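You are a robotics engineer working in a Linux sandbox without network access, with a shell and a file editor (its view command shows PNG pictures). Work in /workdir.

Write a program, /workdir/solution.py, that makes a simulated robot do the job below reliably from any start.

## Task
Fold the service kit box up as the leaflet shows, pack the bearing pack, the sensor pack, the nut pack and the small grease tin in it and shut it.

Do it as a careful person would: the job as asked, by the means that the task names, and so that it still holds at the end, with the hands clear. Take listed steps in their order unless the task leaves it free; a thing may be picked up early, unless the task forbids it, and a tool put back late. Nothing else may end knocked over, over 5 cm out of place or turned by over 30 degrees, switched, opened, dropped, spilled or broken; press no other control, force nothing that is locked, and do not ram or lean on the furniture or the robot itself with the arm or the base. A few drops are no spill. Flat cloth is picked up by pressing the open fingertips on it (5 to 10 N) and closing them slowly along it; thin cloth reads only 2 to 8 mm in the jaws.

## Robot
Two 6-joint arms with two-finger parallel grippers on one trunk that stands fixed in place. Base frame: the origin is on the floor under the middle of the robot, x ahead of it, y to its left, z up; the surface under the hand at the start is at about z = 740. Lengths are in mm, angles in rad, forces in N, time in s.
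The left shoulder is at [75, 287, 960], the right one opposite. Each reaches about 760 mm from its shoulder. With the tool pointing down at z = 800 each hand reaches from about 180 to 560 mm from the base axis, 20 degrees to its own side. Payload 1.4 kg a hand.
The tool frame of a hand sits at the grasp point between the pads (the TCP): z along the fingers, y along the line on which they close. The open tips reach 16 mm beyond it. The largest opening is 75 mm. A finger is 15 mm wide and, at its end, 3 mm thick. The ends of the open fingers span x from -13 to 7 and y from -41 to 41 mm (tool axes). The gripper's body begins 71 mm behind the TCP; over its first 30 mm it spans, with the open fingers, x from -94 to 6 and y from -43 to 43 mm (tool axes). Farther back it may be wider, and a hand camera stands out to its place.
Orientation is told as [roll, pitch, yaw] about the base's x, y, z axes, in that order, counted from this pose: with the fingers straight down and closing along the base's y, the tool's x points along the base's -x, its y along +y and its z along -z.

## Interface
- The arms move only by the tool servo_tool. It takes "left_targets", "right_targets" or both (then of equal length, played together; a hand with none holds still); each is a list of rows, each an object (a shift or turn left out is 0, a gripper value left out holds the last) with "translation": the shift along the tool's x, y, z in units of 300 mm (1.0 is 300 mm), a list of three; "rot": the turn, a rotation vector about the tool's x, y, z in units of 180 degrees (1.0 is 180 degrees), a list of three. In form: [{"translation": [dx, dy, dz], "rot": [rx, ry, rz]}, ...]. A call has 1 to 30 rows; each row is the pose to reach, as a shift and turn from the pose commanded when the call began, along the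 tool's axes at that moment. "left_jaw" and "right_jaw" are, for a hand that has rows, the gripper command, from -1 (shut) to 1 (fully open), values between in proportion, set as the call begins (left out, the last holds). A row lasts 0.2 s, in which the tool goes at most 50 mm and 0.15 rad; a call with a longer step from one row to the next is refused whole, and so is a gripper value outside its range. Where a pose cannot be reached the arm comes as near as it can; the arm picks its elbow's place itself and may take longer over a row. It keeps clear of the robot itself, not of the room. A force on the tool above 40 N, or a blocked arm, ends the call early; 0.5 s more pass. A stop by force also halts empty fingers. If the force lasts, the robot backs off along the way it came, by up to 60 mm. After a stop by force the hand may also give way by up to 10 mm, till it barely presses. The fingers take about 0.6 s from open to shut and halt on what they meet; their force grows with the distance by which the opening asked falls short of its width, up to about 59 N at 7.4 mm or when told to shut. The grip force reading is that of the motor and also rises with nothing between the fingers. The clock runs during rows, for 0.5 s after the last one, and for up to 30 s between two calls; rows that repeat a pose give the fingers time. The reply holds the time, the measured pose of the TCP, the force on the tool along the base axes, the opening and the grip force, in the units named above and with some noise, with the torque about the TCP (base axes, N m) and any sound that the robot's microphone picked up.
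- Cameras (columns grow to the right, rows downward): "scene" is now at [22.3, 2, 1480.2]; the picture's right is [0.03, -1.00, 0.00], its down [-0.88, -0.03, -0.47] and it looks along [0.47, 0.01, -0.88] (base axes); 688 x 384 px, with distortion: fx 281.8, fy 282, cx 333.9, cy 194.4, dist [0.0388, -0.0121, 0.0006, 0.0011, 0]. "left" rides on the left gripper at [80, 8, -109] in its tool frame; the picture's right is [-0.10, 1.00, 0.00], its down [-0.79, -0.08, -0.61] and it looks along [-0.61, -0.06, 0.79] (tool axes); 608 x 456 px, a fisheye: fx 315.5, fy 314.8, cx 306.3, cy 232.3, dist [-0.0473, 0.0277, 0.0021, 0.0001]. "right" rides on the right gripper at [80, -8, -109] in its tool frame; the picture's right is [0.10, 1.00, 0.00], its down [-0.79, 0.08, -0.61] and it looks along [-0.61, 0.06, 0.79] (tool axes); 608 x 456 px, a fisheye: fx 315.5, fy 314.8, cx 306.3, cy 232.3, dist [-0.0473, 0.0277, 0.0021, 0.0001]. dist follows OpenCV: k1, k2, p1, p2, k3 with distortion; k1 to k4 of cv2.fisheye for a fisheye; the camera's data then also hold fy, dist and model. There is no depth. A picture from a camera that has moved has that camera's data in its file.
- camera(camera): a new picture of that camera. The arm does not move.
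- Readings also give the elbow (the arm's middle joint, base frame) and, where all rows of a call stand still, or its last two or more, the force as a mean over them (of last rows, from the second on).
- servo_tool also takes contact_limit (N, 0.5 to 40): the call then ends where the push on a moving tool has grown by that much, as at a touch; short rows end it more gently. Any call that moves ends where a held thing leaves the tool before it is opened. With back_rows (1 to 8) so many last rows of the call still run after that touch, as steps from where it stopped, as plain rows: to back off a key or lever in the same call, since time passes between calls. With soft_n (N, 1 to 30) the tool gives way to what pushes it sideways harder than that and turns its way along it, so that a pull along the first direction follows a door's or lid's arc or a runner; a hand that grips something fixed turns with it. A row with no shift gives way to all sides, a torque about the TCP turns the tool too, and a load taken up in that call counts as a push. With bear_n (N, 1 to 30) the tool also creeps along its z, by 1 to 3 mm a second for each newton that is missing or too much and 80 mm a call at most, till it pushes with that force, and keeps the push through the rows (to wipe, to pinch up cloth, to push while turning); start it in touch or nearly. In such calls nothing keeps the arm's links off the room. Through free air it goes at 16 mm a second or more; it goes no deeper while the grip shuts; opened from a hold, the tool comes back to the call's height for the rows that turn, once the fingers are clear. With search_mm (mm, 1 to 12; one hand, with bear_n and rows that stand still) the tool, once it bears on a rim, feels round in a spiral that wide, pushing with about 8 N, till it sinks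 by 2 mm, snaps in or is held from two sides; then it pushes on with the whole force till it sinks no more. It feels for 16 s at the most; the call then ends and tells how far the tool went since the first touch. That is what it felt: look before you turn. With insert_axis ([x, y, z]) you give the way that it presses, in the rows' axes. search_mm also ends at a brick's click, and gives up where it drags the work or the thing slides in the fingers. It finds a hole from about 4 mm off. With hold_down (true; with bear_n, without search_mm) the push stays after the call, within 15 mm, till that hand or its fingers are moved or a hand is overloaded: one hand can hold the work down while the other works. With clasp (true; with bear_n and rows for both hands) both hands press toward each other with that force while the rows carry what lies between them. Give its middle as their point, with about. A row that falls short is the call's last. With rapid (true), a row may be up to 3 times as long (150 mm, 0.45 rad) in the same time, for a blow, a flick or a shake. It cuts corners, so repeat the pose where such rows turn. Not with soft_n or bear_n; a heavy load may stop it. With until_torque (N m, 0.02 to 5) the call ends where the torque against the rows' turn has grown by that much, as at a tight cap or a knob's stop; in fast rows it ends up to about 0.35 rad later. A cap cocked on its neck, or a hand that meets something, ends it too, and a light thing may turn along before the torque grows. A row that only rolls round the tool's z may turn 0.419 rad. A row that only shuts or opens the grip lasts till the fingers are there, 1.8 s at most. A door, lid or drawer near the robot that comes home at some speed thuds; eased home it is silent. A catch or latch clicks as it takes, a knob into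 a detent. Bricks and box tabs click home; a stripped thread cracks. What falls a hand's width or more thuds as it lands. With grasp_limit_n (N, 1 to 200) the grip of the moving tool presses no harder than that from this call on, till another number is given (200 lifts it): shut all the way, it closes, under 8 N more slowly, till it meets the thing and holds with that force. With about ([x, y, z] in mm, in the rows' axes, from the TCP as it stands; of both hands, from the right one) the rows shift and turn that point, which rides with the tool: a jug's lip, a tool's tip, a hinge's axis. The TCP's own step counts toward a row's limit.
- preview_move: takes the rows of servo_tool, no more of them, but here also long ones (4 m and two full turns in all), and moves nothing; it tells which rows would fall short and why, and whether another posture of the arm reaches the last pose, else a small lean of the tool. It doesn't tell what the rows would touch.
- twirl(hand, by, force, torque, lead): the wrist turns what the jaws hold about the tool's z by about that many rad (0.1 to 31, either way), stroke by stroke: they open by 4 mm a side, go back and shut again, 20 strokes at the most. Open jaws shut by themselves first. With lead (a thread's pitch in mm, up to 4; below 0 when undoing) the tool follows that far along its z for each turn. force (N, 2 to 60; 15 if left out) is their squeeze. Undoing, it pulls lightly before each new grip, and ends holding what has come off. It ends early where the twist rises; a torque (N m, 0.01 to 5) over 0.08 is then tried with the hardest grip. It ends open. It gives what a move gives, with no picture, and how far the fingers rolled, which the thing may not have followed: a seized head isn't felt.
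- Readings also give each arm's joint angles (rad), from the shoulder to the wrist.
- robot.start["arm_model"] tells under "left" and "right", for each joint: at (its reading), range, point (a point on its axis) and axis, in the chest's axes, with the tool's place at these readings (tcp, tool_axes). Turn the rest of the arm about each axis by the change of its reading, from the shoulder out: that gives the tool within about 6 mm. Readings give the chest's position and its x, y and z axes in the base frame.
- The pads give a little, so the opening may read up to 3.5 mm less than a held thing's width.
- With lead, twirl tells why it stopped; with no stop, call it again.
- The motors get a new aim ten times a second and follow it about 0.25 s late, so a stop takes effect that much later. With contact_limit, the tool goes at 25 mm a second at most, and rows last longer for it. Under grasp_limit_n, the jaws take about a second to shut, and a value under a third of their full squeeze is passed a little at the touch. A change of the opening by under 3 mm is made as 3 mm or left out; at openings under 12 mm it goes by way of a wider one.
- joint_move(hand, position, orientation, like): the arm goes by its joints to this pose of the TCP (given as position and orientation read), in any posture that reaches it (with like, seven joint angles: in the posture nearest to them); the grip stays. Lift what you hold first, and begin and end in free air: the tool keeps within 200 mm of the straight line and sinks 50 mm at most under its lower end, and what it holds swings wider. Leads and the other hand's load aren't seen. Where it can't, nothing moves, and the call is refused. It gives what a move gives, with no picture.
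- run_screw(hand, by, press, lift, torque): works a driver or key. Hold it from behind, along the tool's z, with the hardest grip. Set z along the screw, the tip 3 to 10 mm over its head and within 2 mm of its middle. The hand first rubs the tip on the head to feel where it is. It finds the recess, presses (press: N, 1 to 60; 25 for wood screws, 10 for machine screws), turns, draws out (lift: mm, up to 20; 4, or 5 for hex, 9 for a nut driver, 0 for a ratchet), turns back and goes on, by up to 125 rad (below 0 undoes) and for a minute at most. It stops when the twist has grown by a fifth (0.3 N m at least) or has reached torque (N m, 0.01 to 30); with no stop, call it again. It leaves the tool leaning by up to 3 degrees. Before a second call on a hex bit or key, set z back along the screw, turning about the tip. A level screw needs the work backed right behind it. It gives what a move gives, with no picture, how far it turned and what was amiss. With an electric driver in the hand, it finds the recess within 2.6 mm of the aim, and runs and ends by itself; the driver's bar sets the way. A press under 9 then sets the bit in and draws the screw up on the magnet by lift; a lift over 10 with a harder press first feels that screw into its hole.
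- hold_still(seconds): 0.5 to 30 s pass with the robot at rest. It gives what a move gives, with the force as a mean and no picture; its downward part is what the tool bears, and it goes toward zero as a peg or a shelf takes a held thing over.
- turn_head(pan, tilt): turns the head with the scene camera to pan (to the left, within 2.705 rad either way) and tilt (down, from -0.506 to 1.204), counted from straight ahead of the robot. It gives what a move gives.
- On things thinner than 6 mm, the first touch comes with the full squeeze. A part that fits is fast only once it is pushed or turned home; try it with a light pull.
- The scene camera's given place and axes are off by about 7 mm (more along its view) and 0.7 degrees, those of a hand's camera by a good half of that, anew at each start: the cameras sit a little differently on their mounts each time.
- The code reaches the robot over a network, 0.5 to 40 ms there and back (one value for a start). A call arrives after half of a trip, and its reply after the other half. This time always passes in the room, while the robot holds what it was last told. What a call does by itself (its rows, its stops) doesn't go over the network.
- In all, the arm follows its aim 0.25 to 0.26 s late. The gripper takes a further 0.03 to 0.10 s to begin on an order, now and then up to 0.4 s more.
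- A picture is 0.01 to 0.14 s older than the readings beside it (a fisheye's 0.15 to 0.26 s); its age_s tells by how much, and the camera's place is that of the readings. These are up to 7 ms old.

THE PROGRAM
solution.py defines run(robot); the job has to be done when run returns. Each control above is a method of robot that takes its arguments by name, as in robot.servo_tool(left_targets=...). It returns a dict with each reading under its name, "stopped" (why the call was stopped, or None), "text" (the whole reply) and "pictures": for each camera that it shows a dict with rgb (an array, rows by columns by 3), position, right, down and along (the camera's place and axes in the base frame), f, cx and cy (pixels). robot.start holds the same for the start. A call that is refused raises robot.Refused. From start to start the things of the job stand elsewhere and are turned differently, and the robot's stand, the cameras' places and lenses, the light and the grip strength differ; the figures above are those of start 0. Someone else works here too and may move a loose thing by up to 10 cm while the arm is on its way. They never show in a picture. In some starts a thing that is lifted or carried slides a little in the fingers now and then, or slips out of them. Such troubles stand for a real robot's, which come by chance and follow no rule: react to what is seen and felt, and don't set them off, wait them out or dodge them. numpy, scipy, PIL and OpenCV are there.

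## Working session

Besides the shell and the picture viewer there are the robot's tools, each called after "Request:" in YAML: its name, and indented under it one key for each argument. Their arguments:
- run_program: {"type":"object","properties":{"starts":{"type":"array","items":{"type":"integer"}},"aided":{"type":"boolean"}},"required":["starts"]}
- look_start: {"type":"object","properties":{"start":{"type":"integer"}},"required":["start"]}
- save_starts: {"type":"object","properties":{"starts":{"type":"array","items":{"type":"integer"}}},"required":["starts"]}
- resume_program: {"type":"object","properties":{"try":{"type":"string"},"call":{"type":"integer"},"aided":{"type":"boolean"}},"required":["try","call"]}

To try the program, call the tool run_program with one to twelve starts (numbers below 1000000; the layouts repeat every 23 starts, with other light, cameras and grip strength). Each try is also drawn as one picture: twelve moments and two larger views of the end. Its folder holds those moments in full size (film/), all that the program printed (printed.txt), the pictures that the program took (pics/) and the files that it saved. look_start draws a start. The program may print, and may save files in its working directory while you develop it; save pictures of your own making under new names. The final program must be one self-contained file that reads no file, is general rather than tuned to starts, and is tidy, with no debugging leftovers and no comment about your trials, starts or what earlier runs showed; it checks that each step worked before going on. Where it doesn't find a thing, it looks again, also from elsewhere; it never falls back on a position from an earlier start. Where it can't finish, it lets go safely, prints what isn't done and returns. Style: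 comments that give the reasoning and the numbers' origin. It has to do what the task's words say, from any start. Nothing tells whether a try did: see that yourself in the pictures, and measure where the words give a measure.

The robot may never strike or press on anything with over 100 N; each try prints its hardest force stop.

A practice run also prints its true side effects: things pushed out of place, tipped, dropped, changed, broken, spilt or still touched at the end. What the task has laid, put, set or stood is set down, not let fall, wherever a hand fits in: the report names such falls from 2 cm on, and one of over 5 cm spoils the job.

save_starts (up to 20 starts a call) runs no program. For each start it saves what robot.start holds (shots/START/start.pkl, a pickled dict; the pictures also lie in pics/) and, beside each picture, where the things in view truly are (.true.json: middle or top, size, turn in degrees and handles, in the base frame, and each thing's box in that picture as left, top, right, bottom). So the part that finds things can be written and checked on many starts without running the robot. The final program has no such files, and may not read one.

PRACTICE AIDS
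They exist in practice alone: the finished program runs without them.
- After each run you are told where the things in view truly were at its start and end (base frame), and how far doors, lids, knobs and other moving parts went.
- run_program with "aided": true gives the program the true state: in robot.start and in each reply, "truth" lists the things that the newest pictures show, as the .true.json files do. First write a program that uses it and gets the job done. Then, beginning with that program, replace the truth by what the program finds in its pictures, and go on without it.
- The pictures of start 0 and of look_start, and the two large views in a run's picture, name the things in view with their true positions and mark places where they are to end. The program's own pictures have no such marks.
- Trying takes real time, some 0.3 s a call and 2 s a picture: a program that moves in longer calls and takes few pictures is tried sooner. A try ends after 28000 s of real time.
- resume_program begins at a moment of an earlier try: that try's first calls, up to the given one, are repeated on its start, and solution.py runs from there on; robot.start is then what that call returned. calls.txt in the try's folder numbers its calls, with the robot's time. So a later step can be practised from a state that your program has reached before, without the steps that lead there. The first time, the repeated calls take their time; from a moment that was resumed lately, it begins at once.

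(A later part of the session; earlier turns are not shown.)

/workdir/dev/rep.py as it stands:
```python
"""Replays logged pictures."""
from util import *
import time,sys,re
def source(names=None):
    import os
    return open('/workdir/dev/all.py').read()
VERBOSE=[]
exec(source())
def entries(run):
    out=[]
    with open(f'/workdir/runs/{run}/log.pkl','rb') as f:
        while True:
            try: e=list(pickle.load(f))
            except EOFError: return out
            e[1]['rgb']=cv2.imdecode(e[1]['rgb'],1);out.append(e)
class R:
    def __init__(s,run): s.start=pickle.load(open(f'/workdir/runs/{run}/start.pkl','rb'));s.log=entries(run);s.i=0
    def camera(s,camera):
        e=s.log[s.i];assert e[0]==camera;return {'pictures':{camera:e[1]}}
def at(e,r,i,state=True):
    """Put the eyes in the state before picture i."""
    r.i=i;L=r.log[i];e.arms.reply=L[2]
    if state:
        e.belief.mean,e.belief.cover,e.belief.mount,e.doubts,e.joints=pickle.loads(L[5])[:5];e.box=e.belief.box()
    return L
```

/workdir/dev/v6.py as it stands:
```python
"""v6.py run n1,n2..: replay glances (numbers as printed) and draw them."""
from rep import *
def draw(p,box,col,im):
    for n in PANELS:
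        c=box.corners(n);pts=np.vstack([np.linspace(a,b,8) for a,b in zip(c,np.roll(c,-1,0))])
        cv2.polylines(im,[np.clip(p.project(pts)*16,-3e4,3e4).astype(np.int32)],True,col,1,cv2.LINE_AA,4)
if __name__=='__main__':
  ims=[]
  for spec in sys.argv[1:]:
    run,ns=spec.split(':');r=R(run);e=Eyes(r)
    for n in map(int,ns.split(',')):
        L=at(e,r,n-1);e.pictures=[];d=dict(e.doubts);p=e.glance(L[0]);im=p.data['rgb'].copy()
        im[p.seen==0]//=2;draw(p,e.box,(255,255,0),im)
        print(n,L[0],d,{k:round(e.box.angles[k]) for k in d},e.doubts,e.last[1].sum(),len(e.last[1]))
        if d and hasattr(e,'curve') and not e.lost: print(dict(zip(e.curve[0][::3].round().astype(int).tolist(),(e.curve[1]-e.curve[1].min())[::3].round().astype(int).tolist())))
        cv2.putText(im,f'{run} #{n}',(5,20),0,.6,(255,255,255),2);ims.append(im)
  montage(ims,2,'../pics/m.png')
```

View /workdir/runs/117_start120/film.png

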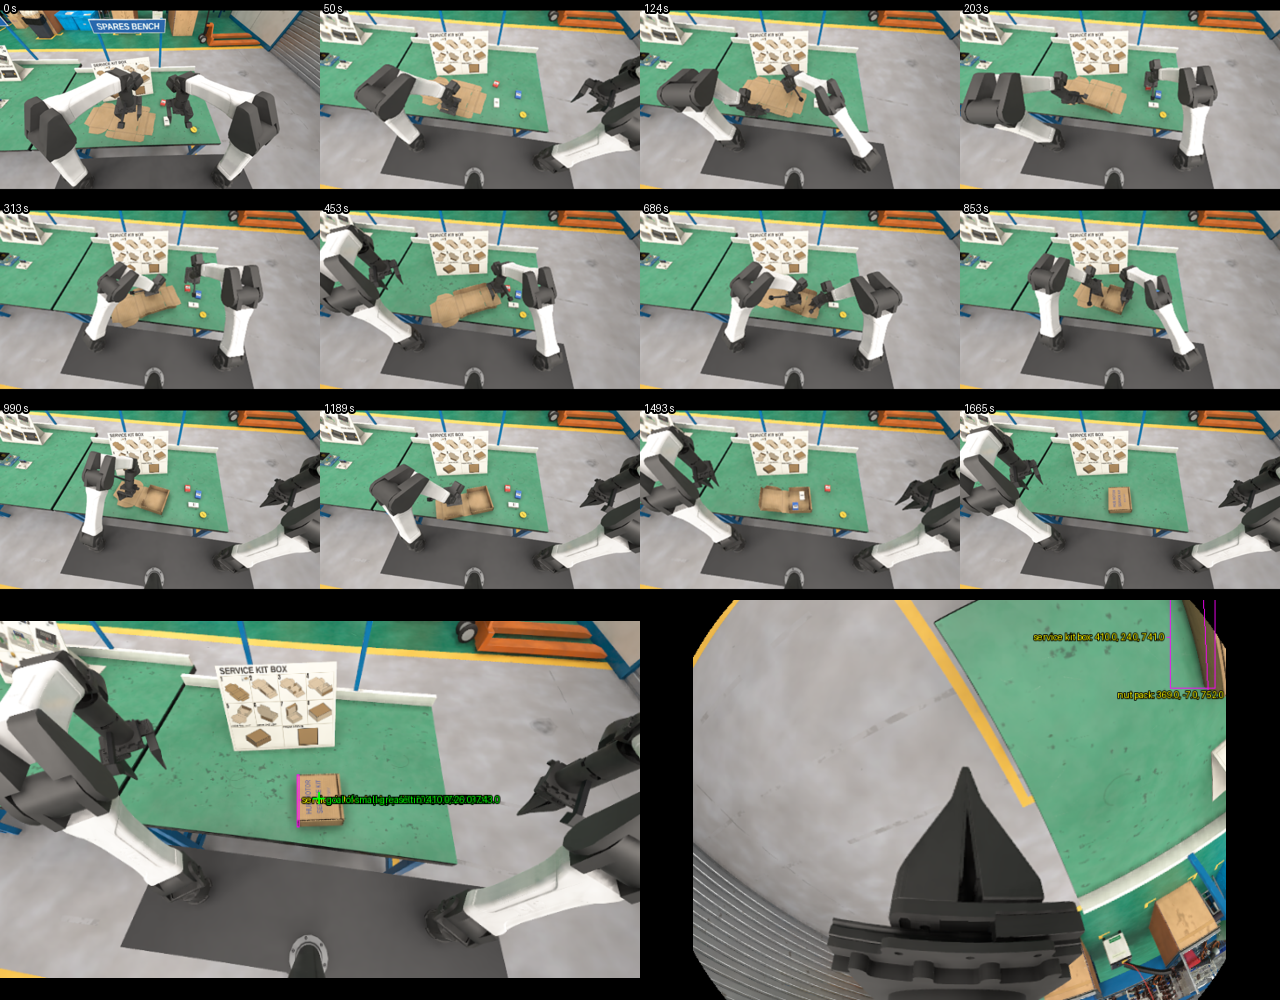

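```bash
cd /workdir && for s in 113 116 123; do echo "=== $s"; awk '/== lift of the back/{p=1} p' runs/117_start$s/log.txt | grep -v "^-- " | cut -c1-210 | tail -n 60; done
```

```text
=== 113
== lift of the back: left 20 [70, 15, 18] (0, 25) call 581
held 1266s call 605 b=70 l=-8 w+=108 | l [ 78.3  88.6 116.3] want [ 77.3  88.2 114.9] F [-1.1  2.8 -0.3] w 2.4 33.2
STOP  ["row 1 (row 1: the arm can't take that pose from this posture; short by 0.0 mm and 0.052 rad)"]
lift of the back: the hand was stopped
  #84 r 1276s 60/61 d[ 3.2 -0.1 -0.4] e[-3 7 0] b=32?(30) l=-1?(-2)
  #85 l 1276s 71/87 d[-2.7  0.7  0. ] e[-2 6 0] b=30(30) l=-0(-2)
== bend of the flap: left 31 [118, 45, 0, 1, -15] (50, 35) call 613
held 1326s call 631 fl=116 be+=88 | l [  3.9 229.1 109.7] want [ -0.  233.6 104.3] F [-1.2  0.8  1.3] w 2.1 46.4
  #88 r 1335s 61/62 d[-0.3  1.   0. ] e[-1 5 0] b=32? fl=68?(67)
  #89 l 1335s 80/88 d[-0.6  0.9  0. ] e[-1 5 -0] b=32 fl=70(67)
== carry bearing pack: right z [ 0.   0.3 -1. ] [ 498.9 -201.8] -> [369.7  92.9 743. ] call 638
grasp 1351s call 645  | r [ 143.2 -226.3    2.9] want [ 140.1 -227.7    3.6] F [-1.  -0.6  1.8] w 39.9 13.1
== carry sensor pack: right z [ 0.   0.3 -1. ] [ 396.9 -201.8] -> [435.6  20.8 743. ] call 656
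grasp 1380s call 663  | r [  44.1 -245.1    2.6] want [  45.5 -243.6    3.6] F [-1.8 -0.5  2.7] w 35.4 8.5
== carry nut pack: right z [ 0.   0.5 -0.9] [ 620.  -134.2] -> [ 520. -160.  740.] call 674
grasp 1409s call 681  | r [ 258.8 -139.     4.1] want [ 257.1 -140.5    5. ] F [-0.   0.2  1.6] w 39.6 11.3
== carry nut pack: right z [ 0.  0. -1.] [ 518.  -162.4] -> [359.6  35.6 743. ] call 691
grasp 1433s call 698  | r [ 153.2 -186.3    2.5] want [ 154.4 -185.7    2. ] F [-2.1  0.2  3.2] w 39.6 10.4
== carry small grease tin: right z [ 0.2  0.1 -1. ] [ 400.4 -285.8] -> [446.2  77.5 743. ] call 709
grasp 1462s call 716  | r [  64.5 -346.     3.6] want [  64.1 -344.6    3.6] F [-2.   0.   2.8] w 42.3 13.3
  #102 r 1468s 1/55 LOST d[0. 0. 0.] e[-0 4 1]
  #104 r 1479s 13/89 LOST d[0. 0. 0.] e[0 4 0]
  #105 r 1479s 14/89 LOST d[0. 0. 0.] e[0 4 0]
== shut of the lid: left 35 [1, -12] 0 call 730
in 1556s call 792 l=71 fl=106 be-=90 | r [  0.6 -62.8  74.4] want [  0.  -61.9  73.9] F [-0.6 -2.4  0. ] w 0.0 37.7
in 1563s call 799 l=79 fl=102 be-=89 | r [  1.1 -63.2  64. ] want [ -0.  -63.2  64.2] F [ 0.6 -1.5  0.7] w 0.0 37.6
in 1570s call 806 l=82 fl=95 be-=89 | r [ -1.  -65.3  56.4] want [  0.  -64.8  57.4] F [-2.  -2.9  0.1] w 0.0 37.5
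  #111 r 1575s 115/119 d[-1.3  1.2 -0.5] e[1 2 0] fl=91?(91)
  #112 r 1578s 121/124 d[-0.4  0.6 -0.7] e[1 1 1] fl=90?(91)
  #113 r 1591s 95/95 d[ 1.9  1.9 -0.3] e[-1 1 1] l=88?(93)
  #114 l 1591s 109/110 d[-0.2 -3.   0. ] e[-0 3 0] l=89(93)
=== 116
grasp 1445s call 725  | r [  35.2 -251.3    3.2] want [  27.7 -250.     3.6] F [ 0.  -0.2  4. ] w 35.3 10.2
== carry nut pack: right z [ 0.  0. -1.] [ 253.8 -227.3] -> [372.7  -6.9 743. ] call 736
STOP stopped in row 10 (right hand): the force on the tool passed its limit at 40 N (the readings are from after the stop); the commanded pose is now the measured one []
grasp 1468s call 739  | r [-231.1 -189.2    3.7] want [-231.1 -189.2    3.7] F [0.  0.4 3. ] w 64.3 0.1
nut pack: it is not held
== carry nut pack: right z [ 0.  0. -1.] [ 255.6 -224.4] -> [372.6  -7.  743. ] call 742
grasp 1481s call 748  | r [-221.9 -187.3    2.8] want [-222.3 -186.9    2. ] F [-0.4  0.7  9.6] w 39.4 14.6
== carry small grease tin: right z [ 0.  0. -1.] [ 277.6 -152. ] -> [446.5  20.2 743. ] call 759
grasp 1510s call 766  | r [-175.8 -127.     1.9] want [-177.2 -126.3    2. ] F [-0.7  0.2  4.9] w 42.1 13.6
== drag of the box: left 33 ['side-', 0, -1, 0, 1] None call 776
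== shut of the lid: left 40 [1, 0] 0 call 791
in 1632s call 855 l=71 fl=107 | r [ -0.3 -62.3  73.3] want [  0.  -61.9  73.9] F [ 2.2 -2.2 -0.4] w 0.0 46.2
in 1639s call 862 l=77 fl=103 | r [  0.1 -64.3  61.2] want [  0.  -63.2  64.2] F [-0.2 -1.4  0.7] w 0.0 45.9
in 1644s call 867 l=81 fl=100 | r [ -0.3 -65.1  54.9] want [ -0.  -64.8  57.4] F [ 1.3 -2.5 -0.6] w 0.0 45.4
  #120 r 1649s 112/113 d[ 0.4  0.9 -0.1] e[-1 1 0] fl=92?(97)
  #121 r 1652s 117/120 d[ 0.4  0.1 -0.4] e[-1 1 0] fl=92?(97)
shut of the lid: the left hand is held up
  #122 r 1659s 79/80 d[ 1.2  0.9 -0.2] e[-1 0 -0] l=62?(65) fl=88(71)
  #123 l 1659s 62/71 d[ 0.4 -1.6  0.1] e[-2 1 0] l=66(65) fl=88(71)
== shut of the lid: left 27 [1, 12] 0 call 884
  #124 r 1662s 74/79 d[-0.6 -1.  -0.5] e[-2 2 0] fl=88(71)
  #125 l 1671s 0/82 LOST d[0. 0. 0.] e[-2 3 0] b=85(51) l=65(47)
  #126 s 1671s 43/43 LOST e[-2 3 0] b=85(51) l=65(47)
shut of the lid: the box is not where it was
  #127 r 1677s 78/79 d[ 0.   1.1 -0. ] e[-2 1 0] b=85(51) l=65?(47) fl=88(70)
  #128 l 1677s 3/54 LOST d[0. 0. 0.] e[-2 1 0] b=85(51) l=65?(47) fl=88(70)
  #129 s 1677s 55/130 e[-2 1 0] b=85(51) l=65(47) fl=88(70)
== shut of the lid: left 25 [1, 0] 0 call 900
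  #130 r 1680s 48/55 d[-0.1 -0.8 -0.1] e[-2 2 0] b=85(51) l=65?(47) fl=88(70)
  #131 l 1691s 25/83 d[ 0.4 -0.  -0.1] e[-2 2 0] b=85(51) l=65(47) fl=88(70)
  #132 r 1712s 94/100 d[-1.   1.6  0.2] e[-1 1 0] fl=88(71)
  #133 r 1714s 69/70 d[ 0.3 -1.4  0.5] e[-2 2 0] fl=88(71)
in 1736s call 951 l=75 fl=98 be-=89 | r [  0.3 -62.2  72.9] want [  0.  -61.9  73.9] F [ 0.8 -1.5  0. ] w 0.0 45.6
in 1743s call 958 l=79 fl=97 be-=89 | r [ -0.3 -64.   64.6] want [  0.  -63.2  64.2] F [-0.9 -1.4 -0.1] w 0.0 46.2
in 1750s call 965 l=82 fl=96 be-=89 | r [ -0.1 -65.1  56.7] want [ -0.  -64.8  57.4] F [-0.7 -1.8  0.7] w 0.0 46.2
  #134 r 1755s 112/113 d[-0.1  0.7 -0.2] e[-1 2 0] fl=92?(97)
  #135 r 1757s 115/119 d[ 0.6  0.  -0.3] e[-1 1 -0] fl=92?(97)
shut of the lid: the left hand is held up
  #136 r 1764s 63/63 d[-0.8 -0.3 -0.1] e[-1 2 -0] l=59?(65) fl=88(71)
  #137 l 1764s 74/82 d[ 1.5 -0.8  0.1] e[-1 2 0] l=66(65) fl=88(71)
== shut of the lid: left 25 [1, 12] 0 call 981
  #138 r 1767s 96/100 d[ 0.3 -0.5  0. ] e[-1 2 0] fl=88(71)
  #139 l 1777s 3/103 LOST d[0. 0. 0.] e[-1 2 0] b=83(51) l=65(49)
  #140 s 1777s 43/43 LOST e[-1 2 0] b=83(51) l=65(49)
shut of the lid: the box is not where it was
  #141 r 1783s 86/86 d[ 1.4  1.  -0.4] e[-2 1 0] b=83(51) l=65?(49) fl=88(71)
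  #142 l 1783s 31/78 LOST d[0. 0. 0.] e[-2 1 0] b=83(51) l=65?(49) fl=88(71)
  #143 s 1783s 55/131 e[-3 2 0] b=83(51) l=65(49) fl=88(71)
== shut of the lid: left 29 [1, 0] 0 call 998
  #144 r 1790s 71/75 d[0.5 0.9 0.3] e[-3 2 0] b=83(51) l=65?(49) fl=88(71)
  #145 l 1802s 20/24 d[-0.6  0.   0. ] e[-3 2 0] b=83(51) l=65?(49)
  #146 r 1822s 71/77 d[-1.5  0.  -0.1] e[-1 2 0] fl=88(71)
  #147 r 1823s 67/70 d[-0.  -1.2  0.3] e[-1 3 0] fl=88(71)
in 1845s call 1047 l=75 fl=96 be-=89 | r [  0.6 -62.7  73.3] want [  0.  -61.9  73.9] F [-0.8 -1.  -0.4] w 0.0 45.9
in 1852s call 1054 l=80 fl=96 be-=89 | r [  0.6 -64.4  62.2] want [  0.  -63.2  64.2] F [ 0.6 -2.1  0.6] w 0.0 45.8
in 1858s call 1061 l=83 fl=93 be-=89 | r [  0.7 -65.7  55.7] want [ -0.  -64.8  57.4] F [ 0.5 -1.8 -0.8] w 0.0 45.6
  #148 r 1861s 113/114 d[-0.6 -0.  -0.3] e[-1 3 0] fl=91?(90)
  #149 r 1864s 115/116 d[0.9 1.1 0. ] e[-1 2 -0] fl=91?(91)
  #150 r 1877s 66/68 d[-0.5 -0.7 -0.1] e[0 3 -0] l=91?(93)
  #151 l 1877s 113/114 d[ 2.  -0.1  0.2] e[-1 3 0] l=91(93)
=== 123
== lift of the back: left 13 [60, 15, 0] (-45, -10) call 712
held 1514s call 736 b=64 l=-13 be-=88 | l [ 86.7 109.7 111.4] want [ 85.8 106.5 112. ] F [ 1.3  4.2 -1.6] w 2.3 32.3
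  #104 r 1523s 79/83 d[-0.3 -0.6 -0.1] e[3 2 -0] b=29? l=-0?(-2)
  #105 l 1523s 61/61 d[-0.6  0.  -0. ] e[4 2 -0] b=28 l=-2(-2)
== bend of the flap: left 17 [118, 2, 50, 1, 15] (-50, 35) call 743
held 1565s call 761 b=2 fl=119 | l [-54.1 264.6  14.9] want [-50.  263.7  16.6] F [0.6 0.1 1.6] w 2.1 53.0
  #108 r 1573s 58/58 d[-0.2 -0.4 -0.1] e[4 2 -0] b=12?(12) fl=67?(68)
  #109 l 1573s 92/92 d[ 2.1 -0.   0. ] e[4 2 -0] b=12(12) fl=67(68)
== carry bearing pack: right z [ 0.  -0.3 -1. ] [ 573.6 -160.9] -> [353.   46.4 743. ] call 768
grasp 1587s call 775  | r [  97.8 -237.8    4.6] want [  94.6 -238.     3.6] F [ 0.2 -0.1  2.3] w 39.9 12.9
== carry sensor pack: right z [ 0.   0.3 -1. ] [ 514.4 -240.9] -> [446.2  21.  743. ] call 785
  #113 r 1606s 22/46 LOST d[0. 0. 0.] e[4 1 -0]
grasp 1615s call 792  | r [  14.2 -289.5    4. ] want [  10.  -289.9    3.6] F [-1.   0.8  2.7] w 35.3 11.9
== carry nut pack: right z [ 0.  0. -1.] [ 267.3 -182.9] -> [373.6  -6.9 743. ] call 803
grasp 1644s call 810  | r [-201.1 -149.6    1. ] want [-200.5 -148.8    2. ] F [-0.2  0.4  0.9] w 39.5 9.9
== carry small grease tin: right z [ 0.3 -0.  -1. ] [ 378.7 -220.9] -> [426.1  74.1 743. ] call 821
grasp 1672s call 828  | r [-106.3 -224.7    3.7] want [-109.2 -223.9    3.6] F [-0.8  1.   3.1] w 42.2 11.1
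== drag of the box: left 33 ['side-', 0, -1, 0, 1] None call 839
== shut of the lid: left 38 [1, 0] 0 call 854
  #126 r 1769s 57/80 d[ 1.2 -0.2 -0.1] e[3 2 -0] be+=83(90)
  #127 r 1771s 20/27 LOST d[0. 0. 0.] e[3 2 -0] be+=83(90)
  #128 s 1771s 95/97 e[3 1 -0] be+=83(90)
in 1796s call 923 l=75 fl=101 be+=90 be-=90 | r [  1.3 -62.7  73.6] want [  0.  -61.9  73.9] F [ 0.5 -1.7  0.2] w 0.0 38.2
in 1802s call 930 b=86 l=80 fl=96 be+=89 be-=89 | r [ -0.  -63.6  63. ] want [ -0.  -63.2  64.2] F [ 0.8 -2.3 -0.2] w 0.0 38.4
in 1809s call 937 l=84 fl=94 be+=89 be-=89 | r [ -1.4 -64.9  55.2] want [  0.  -64.8  57.4] F [-0.7 -2.1  1.1] w 0.0 37.6
  #129 r 1815s 51/83 LOST d[0. 0. 0.] e[3 1 -0] fl=90?(90) be+=83(89)
  #130 r 1817s 73/95 d[ 0.8 -0.5 -0.2] e[2 2 -0] fl=91?(90) be+=83(89)
  #131 r 1830s 37/63 LOST d[0. 0. 0.] e[2 2 -0] l=92?(94) be+=83(90)
  #132 l 1830s 66/68 d[-2.   0.7  0.7] e[5 2 0] l=93?(94)
  #133 s 1830s 78/79 e[4 1 -0] l=93(94)
```

```bash
cd /workdir && ls runs/117_start113/film; python3 -c "
from PIL import Image
import glob
ims=[]
for s in (113,116,123,112):
    im=Image.open(f'runs/117_start{s}/film.png').crop((160,680,480,900)).resize((640,440),Image.LANCZOS);ims.append(im)
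m=Image.new('RGB',(1280,880))
for i,im in enumerate(ims): m.paste(im,((i%2)*640,(i//2)*440))
m.save('pics/m.png')"
```

```text
00_0s.png
01_43s.png
02_115s.png
03_184s.png
04_293s.png
05_416s.png
06_645s.png
07_799s.png
08_961s.png
09_1081s.png
10_1428s.png
11_1598s.png
```

View /workdir/pics/m.png

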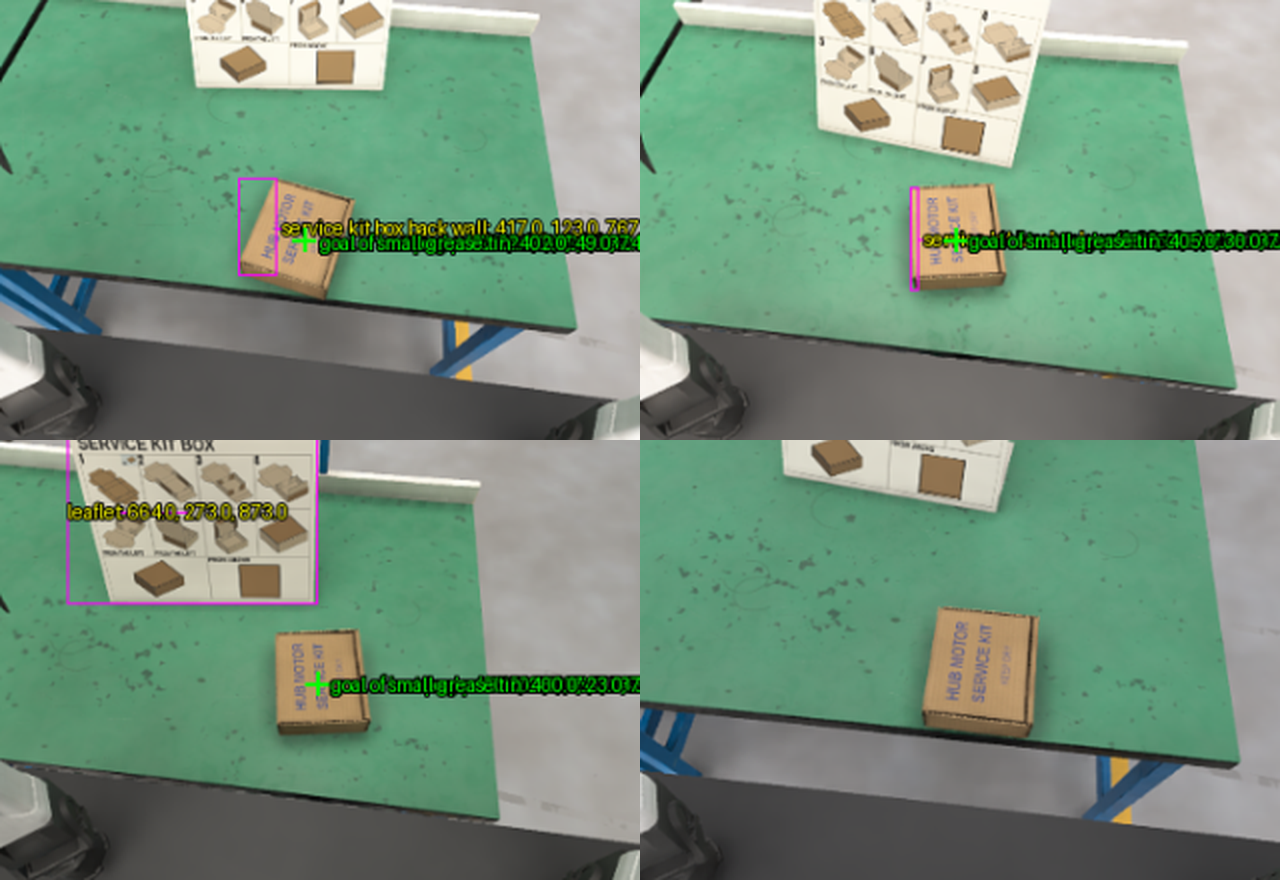

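```bash
cd /workdir && awk '/^class Shut/{p=1} p' src/f_fold.py; awk '/== sweep of the wing/{p=1} p' runs/117_start116/log.txt | grep -v "^-- " | cut -c1-200 | head -n 42
```

```text
class Shut(Work):
    """Open fingers: the leading one pushes the lid over, and the other comes to stand behind the back wall."""
    LATE = 8                       # so many of its last steps come after the other hand has left the front wall
    tucked = False

    def options(self, eyes, box):
        return [(abs(lean) / 3, (sign, lean)) for sign in (1, -1) for lean in (0, -12, 12, -24, 24)]

    def plan(self, box, sign, lean):
        upright, half, corner = box.but({"back": 90}), 35, -6 * np.sign(lean)
        # The rear fingertip comes to stay 2 mm behind the wall and 18 mm under the hinge.
        C, behind = box.crease("back"), apply(upright.crease("lid"), (-18, 0, -CARD / 2 - 2))

        def tilted(tilt):
            return C[:3, :3] @ across(90 - tilt, sign, lean)

        def step(angle, tilt=None, press=0.0):
            shape = upright.but({"lid": angle, "flap": box.angles["flap"] if angle < 66 else 100})
            lid = shape.crease("lid", fold=angle)
            point, radius = (corner, -sign * half, TIP), 55
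            if tilt is None:
                rear = apply(inverse(lid), behind)
                radius = rear[0] + np.sqrt(4 * half ** 2 - (rear[2] + CARD / 2) ** 2)
                tilt = 90 - angle + np.degrees(np.arcsin((rear[2] + CARD / 2) / (2 * half)))
            key = key_at(np.eye(4), apply(lid, (radius, 0, -CARD / 2)), tilted(tilt), point, press * lid[:3, 2])
            return Step(key, 2 * half, shape, ["lid", "back"], speed=35, exact=not press)

        def astride(back):
            share = (back - box.angles["back"]) / (91 - box.angles["back"])
            shape = box.but({"back": back, "lid": box.angles["lid"] + 9 * share})
            lid = shape.crease("lid", fold=shape.angles["lid"])
            key = key_at(np.eye(4), apply(lid, (14, 0, -CARD / 2)), tilted(54), (corner, -sign * 14, TIP), 4.5 * share * unit(lid[:3, 2] - C[:3, 0]))
            return Step(key, 28, shape, ["back", "lid"], speed=25)

        if box.angles["lid"] < 45:
            steps = push_plan(box, "back", 90, 0, tilted(32), -sign * half)
            steps += [push(upright.but({"lid": max(box.angles["lid"], 15)}), "lid", 0, tilted(32), 1.0, -sign * half), step(30, 32), step(45, 36)]
        else:
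            # A lid that has sprung open again keeps most of its fold, and would shut too early under such a push. So
            # the fingers push astride its hinge; they must not slide there, or their friction lifts the box.
            steps = [astride(back) for back in stages(box.angles["back"], 90, 12)]
            beside = Step(steps[0].key.shifted(17 * C[:3, 0]), 28, box, exact=True)
            steps = [drawn_out(beside, 50), beside] + steps
            for opening, force in ((28, 5), (50, 5), (70, 3)):
                key = key_at(np.eye(4), behind + 3 * UP, tilted(54), (corner, sign * opening / 2, TIP), -force * C[:3, 0])
                steps.append(Step(key, opening, upright, ["back", "lid"], speed=25))
        steps += [step(58), step(69), step(73), step(77), step(83), step(90), step(90, press=8), step(90)]
        return steps + [drawn_out(steps[-1], 100)]

    def holds(self, eyes, box, steps, hand):
        steps = steps[:-self.LATE][-3:]
        return [(abs(lean) / 2 + abs(along) / 10 + abs(elevation - 42), (along, sign, lean, elevation, [step.box for step in steps[1:]]))
                for along in (0, -30, 30) for sign in (1, -1) for lean in (0, -15, 15) for elevation in (42, 35)], steps

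    def hold_plan(self, box, along, sign, lean, elevation, boxes):
        """Slightly open fingers astride the front wall's upper edge: one presses on its top, one backs its face."""
        C, touching, half = box.crease("front", along), with_children("front"), 5
        key = key_at(C, (2 - 2 * half * sin(elevation), 0, 53), across(elevation, sign, lean), (-6 * np.sign(lean), -sign * half, TIP))
        beside, above = (Step(key.shifted(turn(C, shift)), 2 * half, box, touching, speed=25) for shift in ((10, 0, 4), (0, 0, 3)))
        return [drawn_out(beside, 45), beside, above] + [Step(key.pushing((0, 0, -12)), 2 * half, later, touching, speed=25) for later in boxes]

    def tuck_plan(self, box, along, sign, lean):
        """Shut fingertips on the flap's face draw the lid down, and bend the flap in before it meets the front wall."""
        back, start = box.angles["back"], box.angles["flap"]
        high = 180 - back - box.angles["lid"]

        def step(slope, angle, dip, radius=30):
            shape = box.but({"back": 89, "lid": 91 - slope, "flap": angle}) if angle > start else box
            F = shape.crease("flap", along, angle)
            R = box.crease("front")[:3, :3] @ across(dip, sign, lean)
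            key = against(key_at(np.eye(4), apply(F, (radius, 0, 0)), R), -F[:3, 2], shape, ["flap"])
            return Step(key, 0, shape, ["flap", "lid"] + with_children("front"), speed=20, exact=True)

        steps = [step(high, start, 42), step(high, 85, 38), step(high, 104, 34), step(21, 104, 34), step(17, 104, 34), step(13, 102, 34, 27)]
        away = Step(steps[-1].key.shifted(turn(box.base, (0, -22, 6))), 0, steps[-1].box, ["flap"])
        return [drawn_out(steps[0], 50), drawn_out(steps[0], 10)] + steps + [away, drawn_out(away, 50)]

    def act(self, space, hand, steps):
        arms, eyes, other = space.arms, space.eyes, OTHER[hand]
        early, late = steps[:-self.LATE], steps[-self.LATE:]
        if not space.perform(hand, early):
            return False
        space.withdraw(other)
        eyes.expect({"back": (90, 2), "lid": (59, 4), "flap": (eyes.box.angles["flap"], 4)})
        space.confirm(other, steps[0].box.base)
        options = [(abs(lean) / 2 + abs(along) / 10, (along, sign, lean)) for along in (0, -20, 20) for sign in (1, -1) for lean in (0, -15, 15)]
        choice = space.choose(other, options, partial(self.tuck_plan, eyes.box), space.swept(hand, early[-1:] + late[:3]))
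        if choice is None:
            raise Trouble("the flap cannot be reached")
        tuck = space.approach(other, self.tuck_plan, choice[1])
        space.perform(other, tuck[:5])
        for lid, finger in zip(late[:3], tuck[5:8]):
            arms.move(20, **{hand: lid.key, other: finger.key})
            arms.settle(hand)
            arms.settle(other)
            eyes.note("in", other)  # DEV
        space.perform(hand, late[3:4])
        space.perform(other, tuck[-2:])
        eyes.expect({"back": (88, 2), "lid": (85, 4), "flap": (90, 20)})
        eyes.glance(other)
        space.withdraw(other, 40)
        space.confirm(other, steps[0].box.base)
        # Outside the wall the flap would have sprung back to under 70 degrees.
        self.tucked = eyes.box.angles["flap"] > 73
        if not self.tucked:
            raise Trouble("the flap has missed the box")
        return space.perform(hand, late[4:])

    def outcome(self, box):
        if not self.tucked:
            return {"back": (54, 15), "lid": (50, 20), "flap": (68, 10)}
        return {"back": (88, 3), "lid": (92, 12), "flap": (88, 3)}
== sweep of the wing-: left 33 [-16, [0.3, 0.0, -1.0]] (0, 190) call 513
  #78 r 1124s 50/54 d[-1.9  0.5 -0.1] e[-3 2 0] be+=86?(88) be-=87?(86) w-=94?(95)
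  #79 l 1124s 67/67 d[1.8 0.1 0.3] e[-4 2 0] be+=86(88) be-=87(86) w-=95(95)
== drag of the box: left 45 ['side-', 0, -1, 0, 1] None call 558
== pinch of the wing+: left 44 [16, 1, 0, 38] None call 574
held 1194s call 591 w+=45 | l [ 74.9 218.3  -3.4] want [ 82.  215.    1.9] F [ 1.  -0.1 25.4] w 41.4 7.5
  #83 l 1198s 59/61 d[ 2.7 -0.3 -1.2] e[-3 3 0] w+=21?(22)
  #84 s 1198s 127/128 e[-3 3 0] w+=21(22)
== sweep of the wing+: left 30 [16, [-0.1, -0.2, -1.0]] (-40, 160) call 595
  #87 r 1275s 66/67 d[ 0.7 -1.7 -0.3] e[-4 4 0] be+=88?(88) w+=92?(92) be-=87?(86)
  #88 l 1275s 77/80 d[-0.5  0.2  0.2] e[-3 4 0] be+=87(88) w+=92(92) be-=86(86)
== lift of the back: left 19 [60, 15, 0] (-45, 25) call 635
held 1328s call 659 b=64 l=-13 | l [ 87.4 108.6 111.7] want [ 86.7 106.4 112. ] F [ 2.4  3.1 -2.8] w 2.3 31.3
  #91 r 1337s 51/56 d[-0.1 -0.5  0. ] e[-3 4 -0] b=28?(28) l=-0?(-2)
  #92 l 1337s 41/42 d[-0.3  0.8 -0.2] e[-3 3 -0] b=29?(28) l=-4?(-2)
  #93 s 1337s 133/135 e[-3 3 -0] b=27(28) l=-1(-2)
== bend of the flap: left 10 [118, 2, 50, 1, 15] (-50, 35) call 667
held 1380s call 685 b=1 fl=119 | l [-52.3 264.1  14.5] want [-50.  263.5  18.7] F [-0.4  0.3  2. ] w 2.0 60.0
  #96 r 1388s 57/59 d[-0.  -0.8 -0.3] e[-3 3 -0] b=11?(12) fl=65?(69)
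  #97 l 1388s 74/75 d[ 1.2  0.8 -0.1] e[-3 3 0] b=11(12) fl=70(69)
== carry bearing pack: right z [ 0.   0.3 -1. ] [ 417.3 -261.3] -> [426.7  74.  743. ] call 692
grasp 1404s call 699  | r [ -77.1 -259.9    3.6] want [ -79.1 -259.3    3.6] F [-1.   0.2  3.8] w 0.0 1.4
bearing pack: it is not held
== carry bearing pack: right z [ 0.   0.3 -1. ] [ 398.9 -172.7] -> [426.5  73.5 743. ] call 702
  #100 r 1409s 1/39 LOST d[0. 0. 0.] e[-4 2 0]
grasp 1417s call 707  | r [ -73.9 -183.9    3.1] want [ -67.5 -184.2    3.6] F [-0.9 -0.   5.5] w 39.8 14.1
== carry sensor pack: right z [ 0.   0.3 -1. ] [ 515.1 -199.8] -> [353.8  46.2 743. ] call 718
grasp 1445s call 725  | r [  35.2 -251.3    3.2] want [  27.7 -250.     3.6] F [ 0.  -0.2  4. ] w 35.3 10.2
== carry nut pack: right z [ 0.  0. -1.] [ 253.8 -227.3] -> [372.7  -6.9 743. ] call 736
STOP stopped in row 10 (right hand): the force on the tool passed its limit at 40 N (the readings are from after the stop); the commanded pose is now the measured one []
grasp 1468s call 739  | r [-231.1 -189.2    3.7] want [-231.1 -189.2    3.7] F [0.  0.4 3. ] w 64.3 0.1
nut pack: it is not held
== carry nut pack: right z [ 0.  0. -1.] [ 255.6 -224.4] -> [372.6  -7.  743. ] call 742
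grasp 1481s call 748  | r [-221.9 -187.3    2.8] want [-222.3 -186.9    2. ] F [-0.4  0.7  9.6] w 39.4 14.6
== carry small grease tin: right z [ 0.  0. -1.] [ 277.6 -152. ] -> [446.5  20.2 743. ] call 759
grasp 1510s call 766  | r [-175.8 -127.     1.9] want [-177.2 -126.3    2. ] F [-0.7  0.2  4.9] w 42.1 13.6
== drag of the box: left 33 ['side-', 0, -1, 0, 1] None call 776
== shut of the lid: left 40 [1, 0] 0 call 791
in 1632s call 855 l=71 fl=107 | r [ -0.3 -62.3  73.3] want [  0.  -61.9  73.9] F [ 2.2 -2.2 -0.4] w 0.0 46.2
in 1639s call 862 l=77 fl=103 | r [  0.1 -64.3  61.2] want [  0.  -63.2  64.2] F [-0.2 -1.4  0.7] w 0.0 45.9
in 1644s call 867 l=81 fl=100 | r [ -0.3 -65.1  54.9] want [ -0.  -64.8  57.4] F [ 1.3 -2.5 -0.6] w 0.0 45.4
  #120 r 1649s 112/113 d[ 0.4  0.9 -0.1] e[-1 1 0] fl=92?(97)
```

```bash
cd /workdir/dev && export OMP_NUM_THREADS=1 OPENBLAS_NUM_THREADS=1 && python3 v6.py 117_start116:120,122,123,149 2>&1 | tail -n 5
```

```text
120 right {'flap': (90, 20)} {'flap': 92} {'flap': (90, 20)} 110 113
122 right {'lid': (92, 12)} {'lid': 62} {'lid': (92, 12)} 80 80
123 left {'lid': (92, 12)} {'lid': 65} {'lid': (92, 12)} 24 25
149 right {'flap': (90, 20)} {'flap': 91} {'flap': (90, 20)} 115 116
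```

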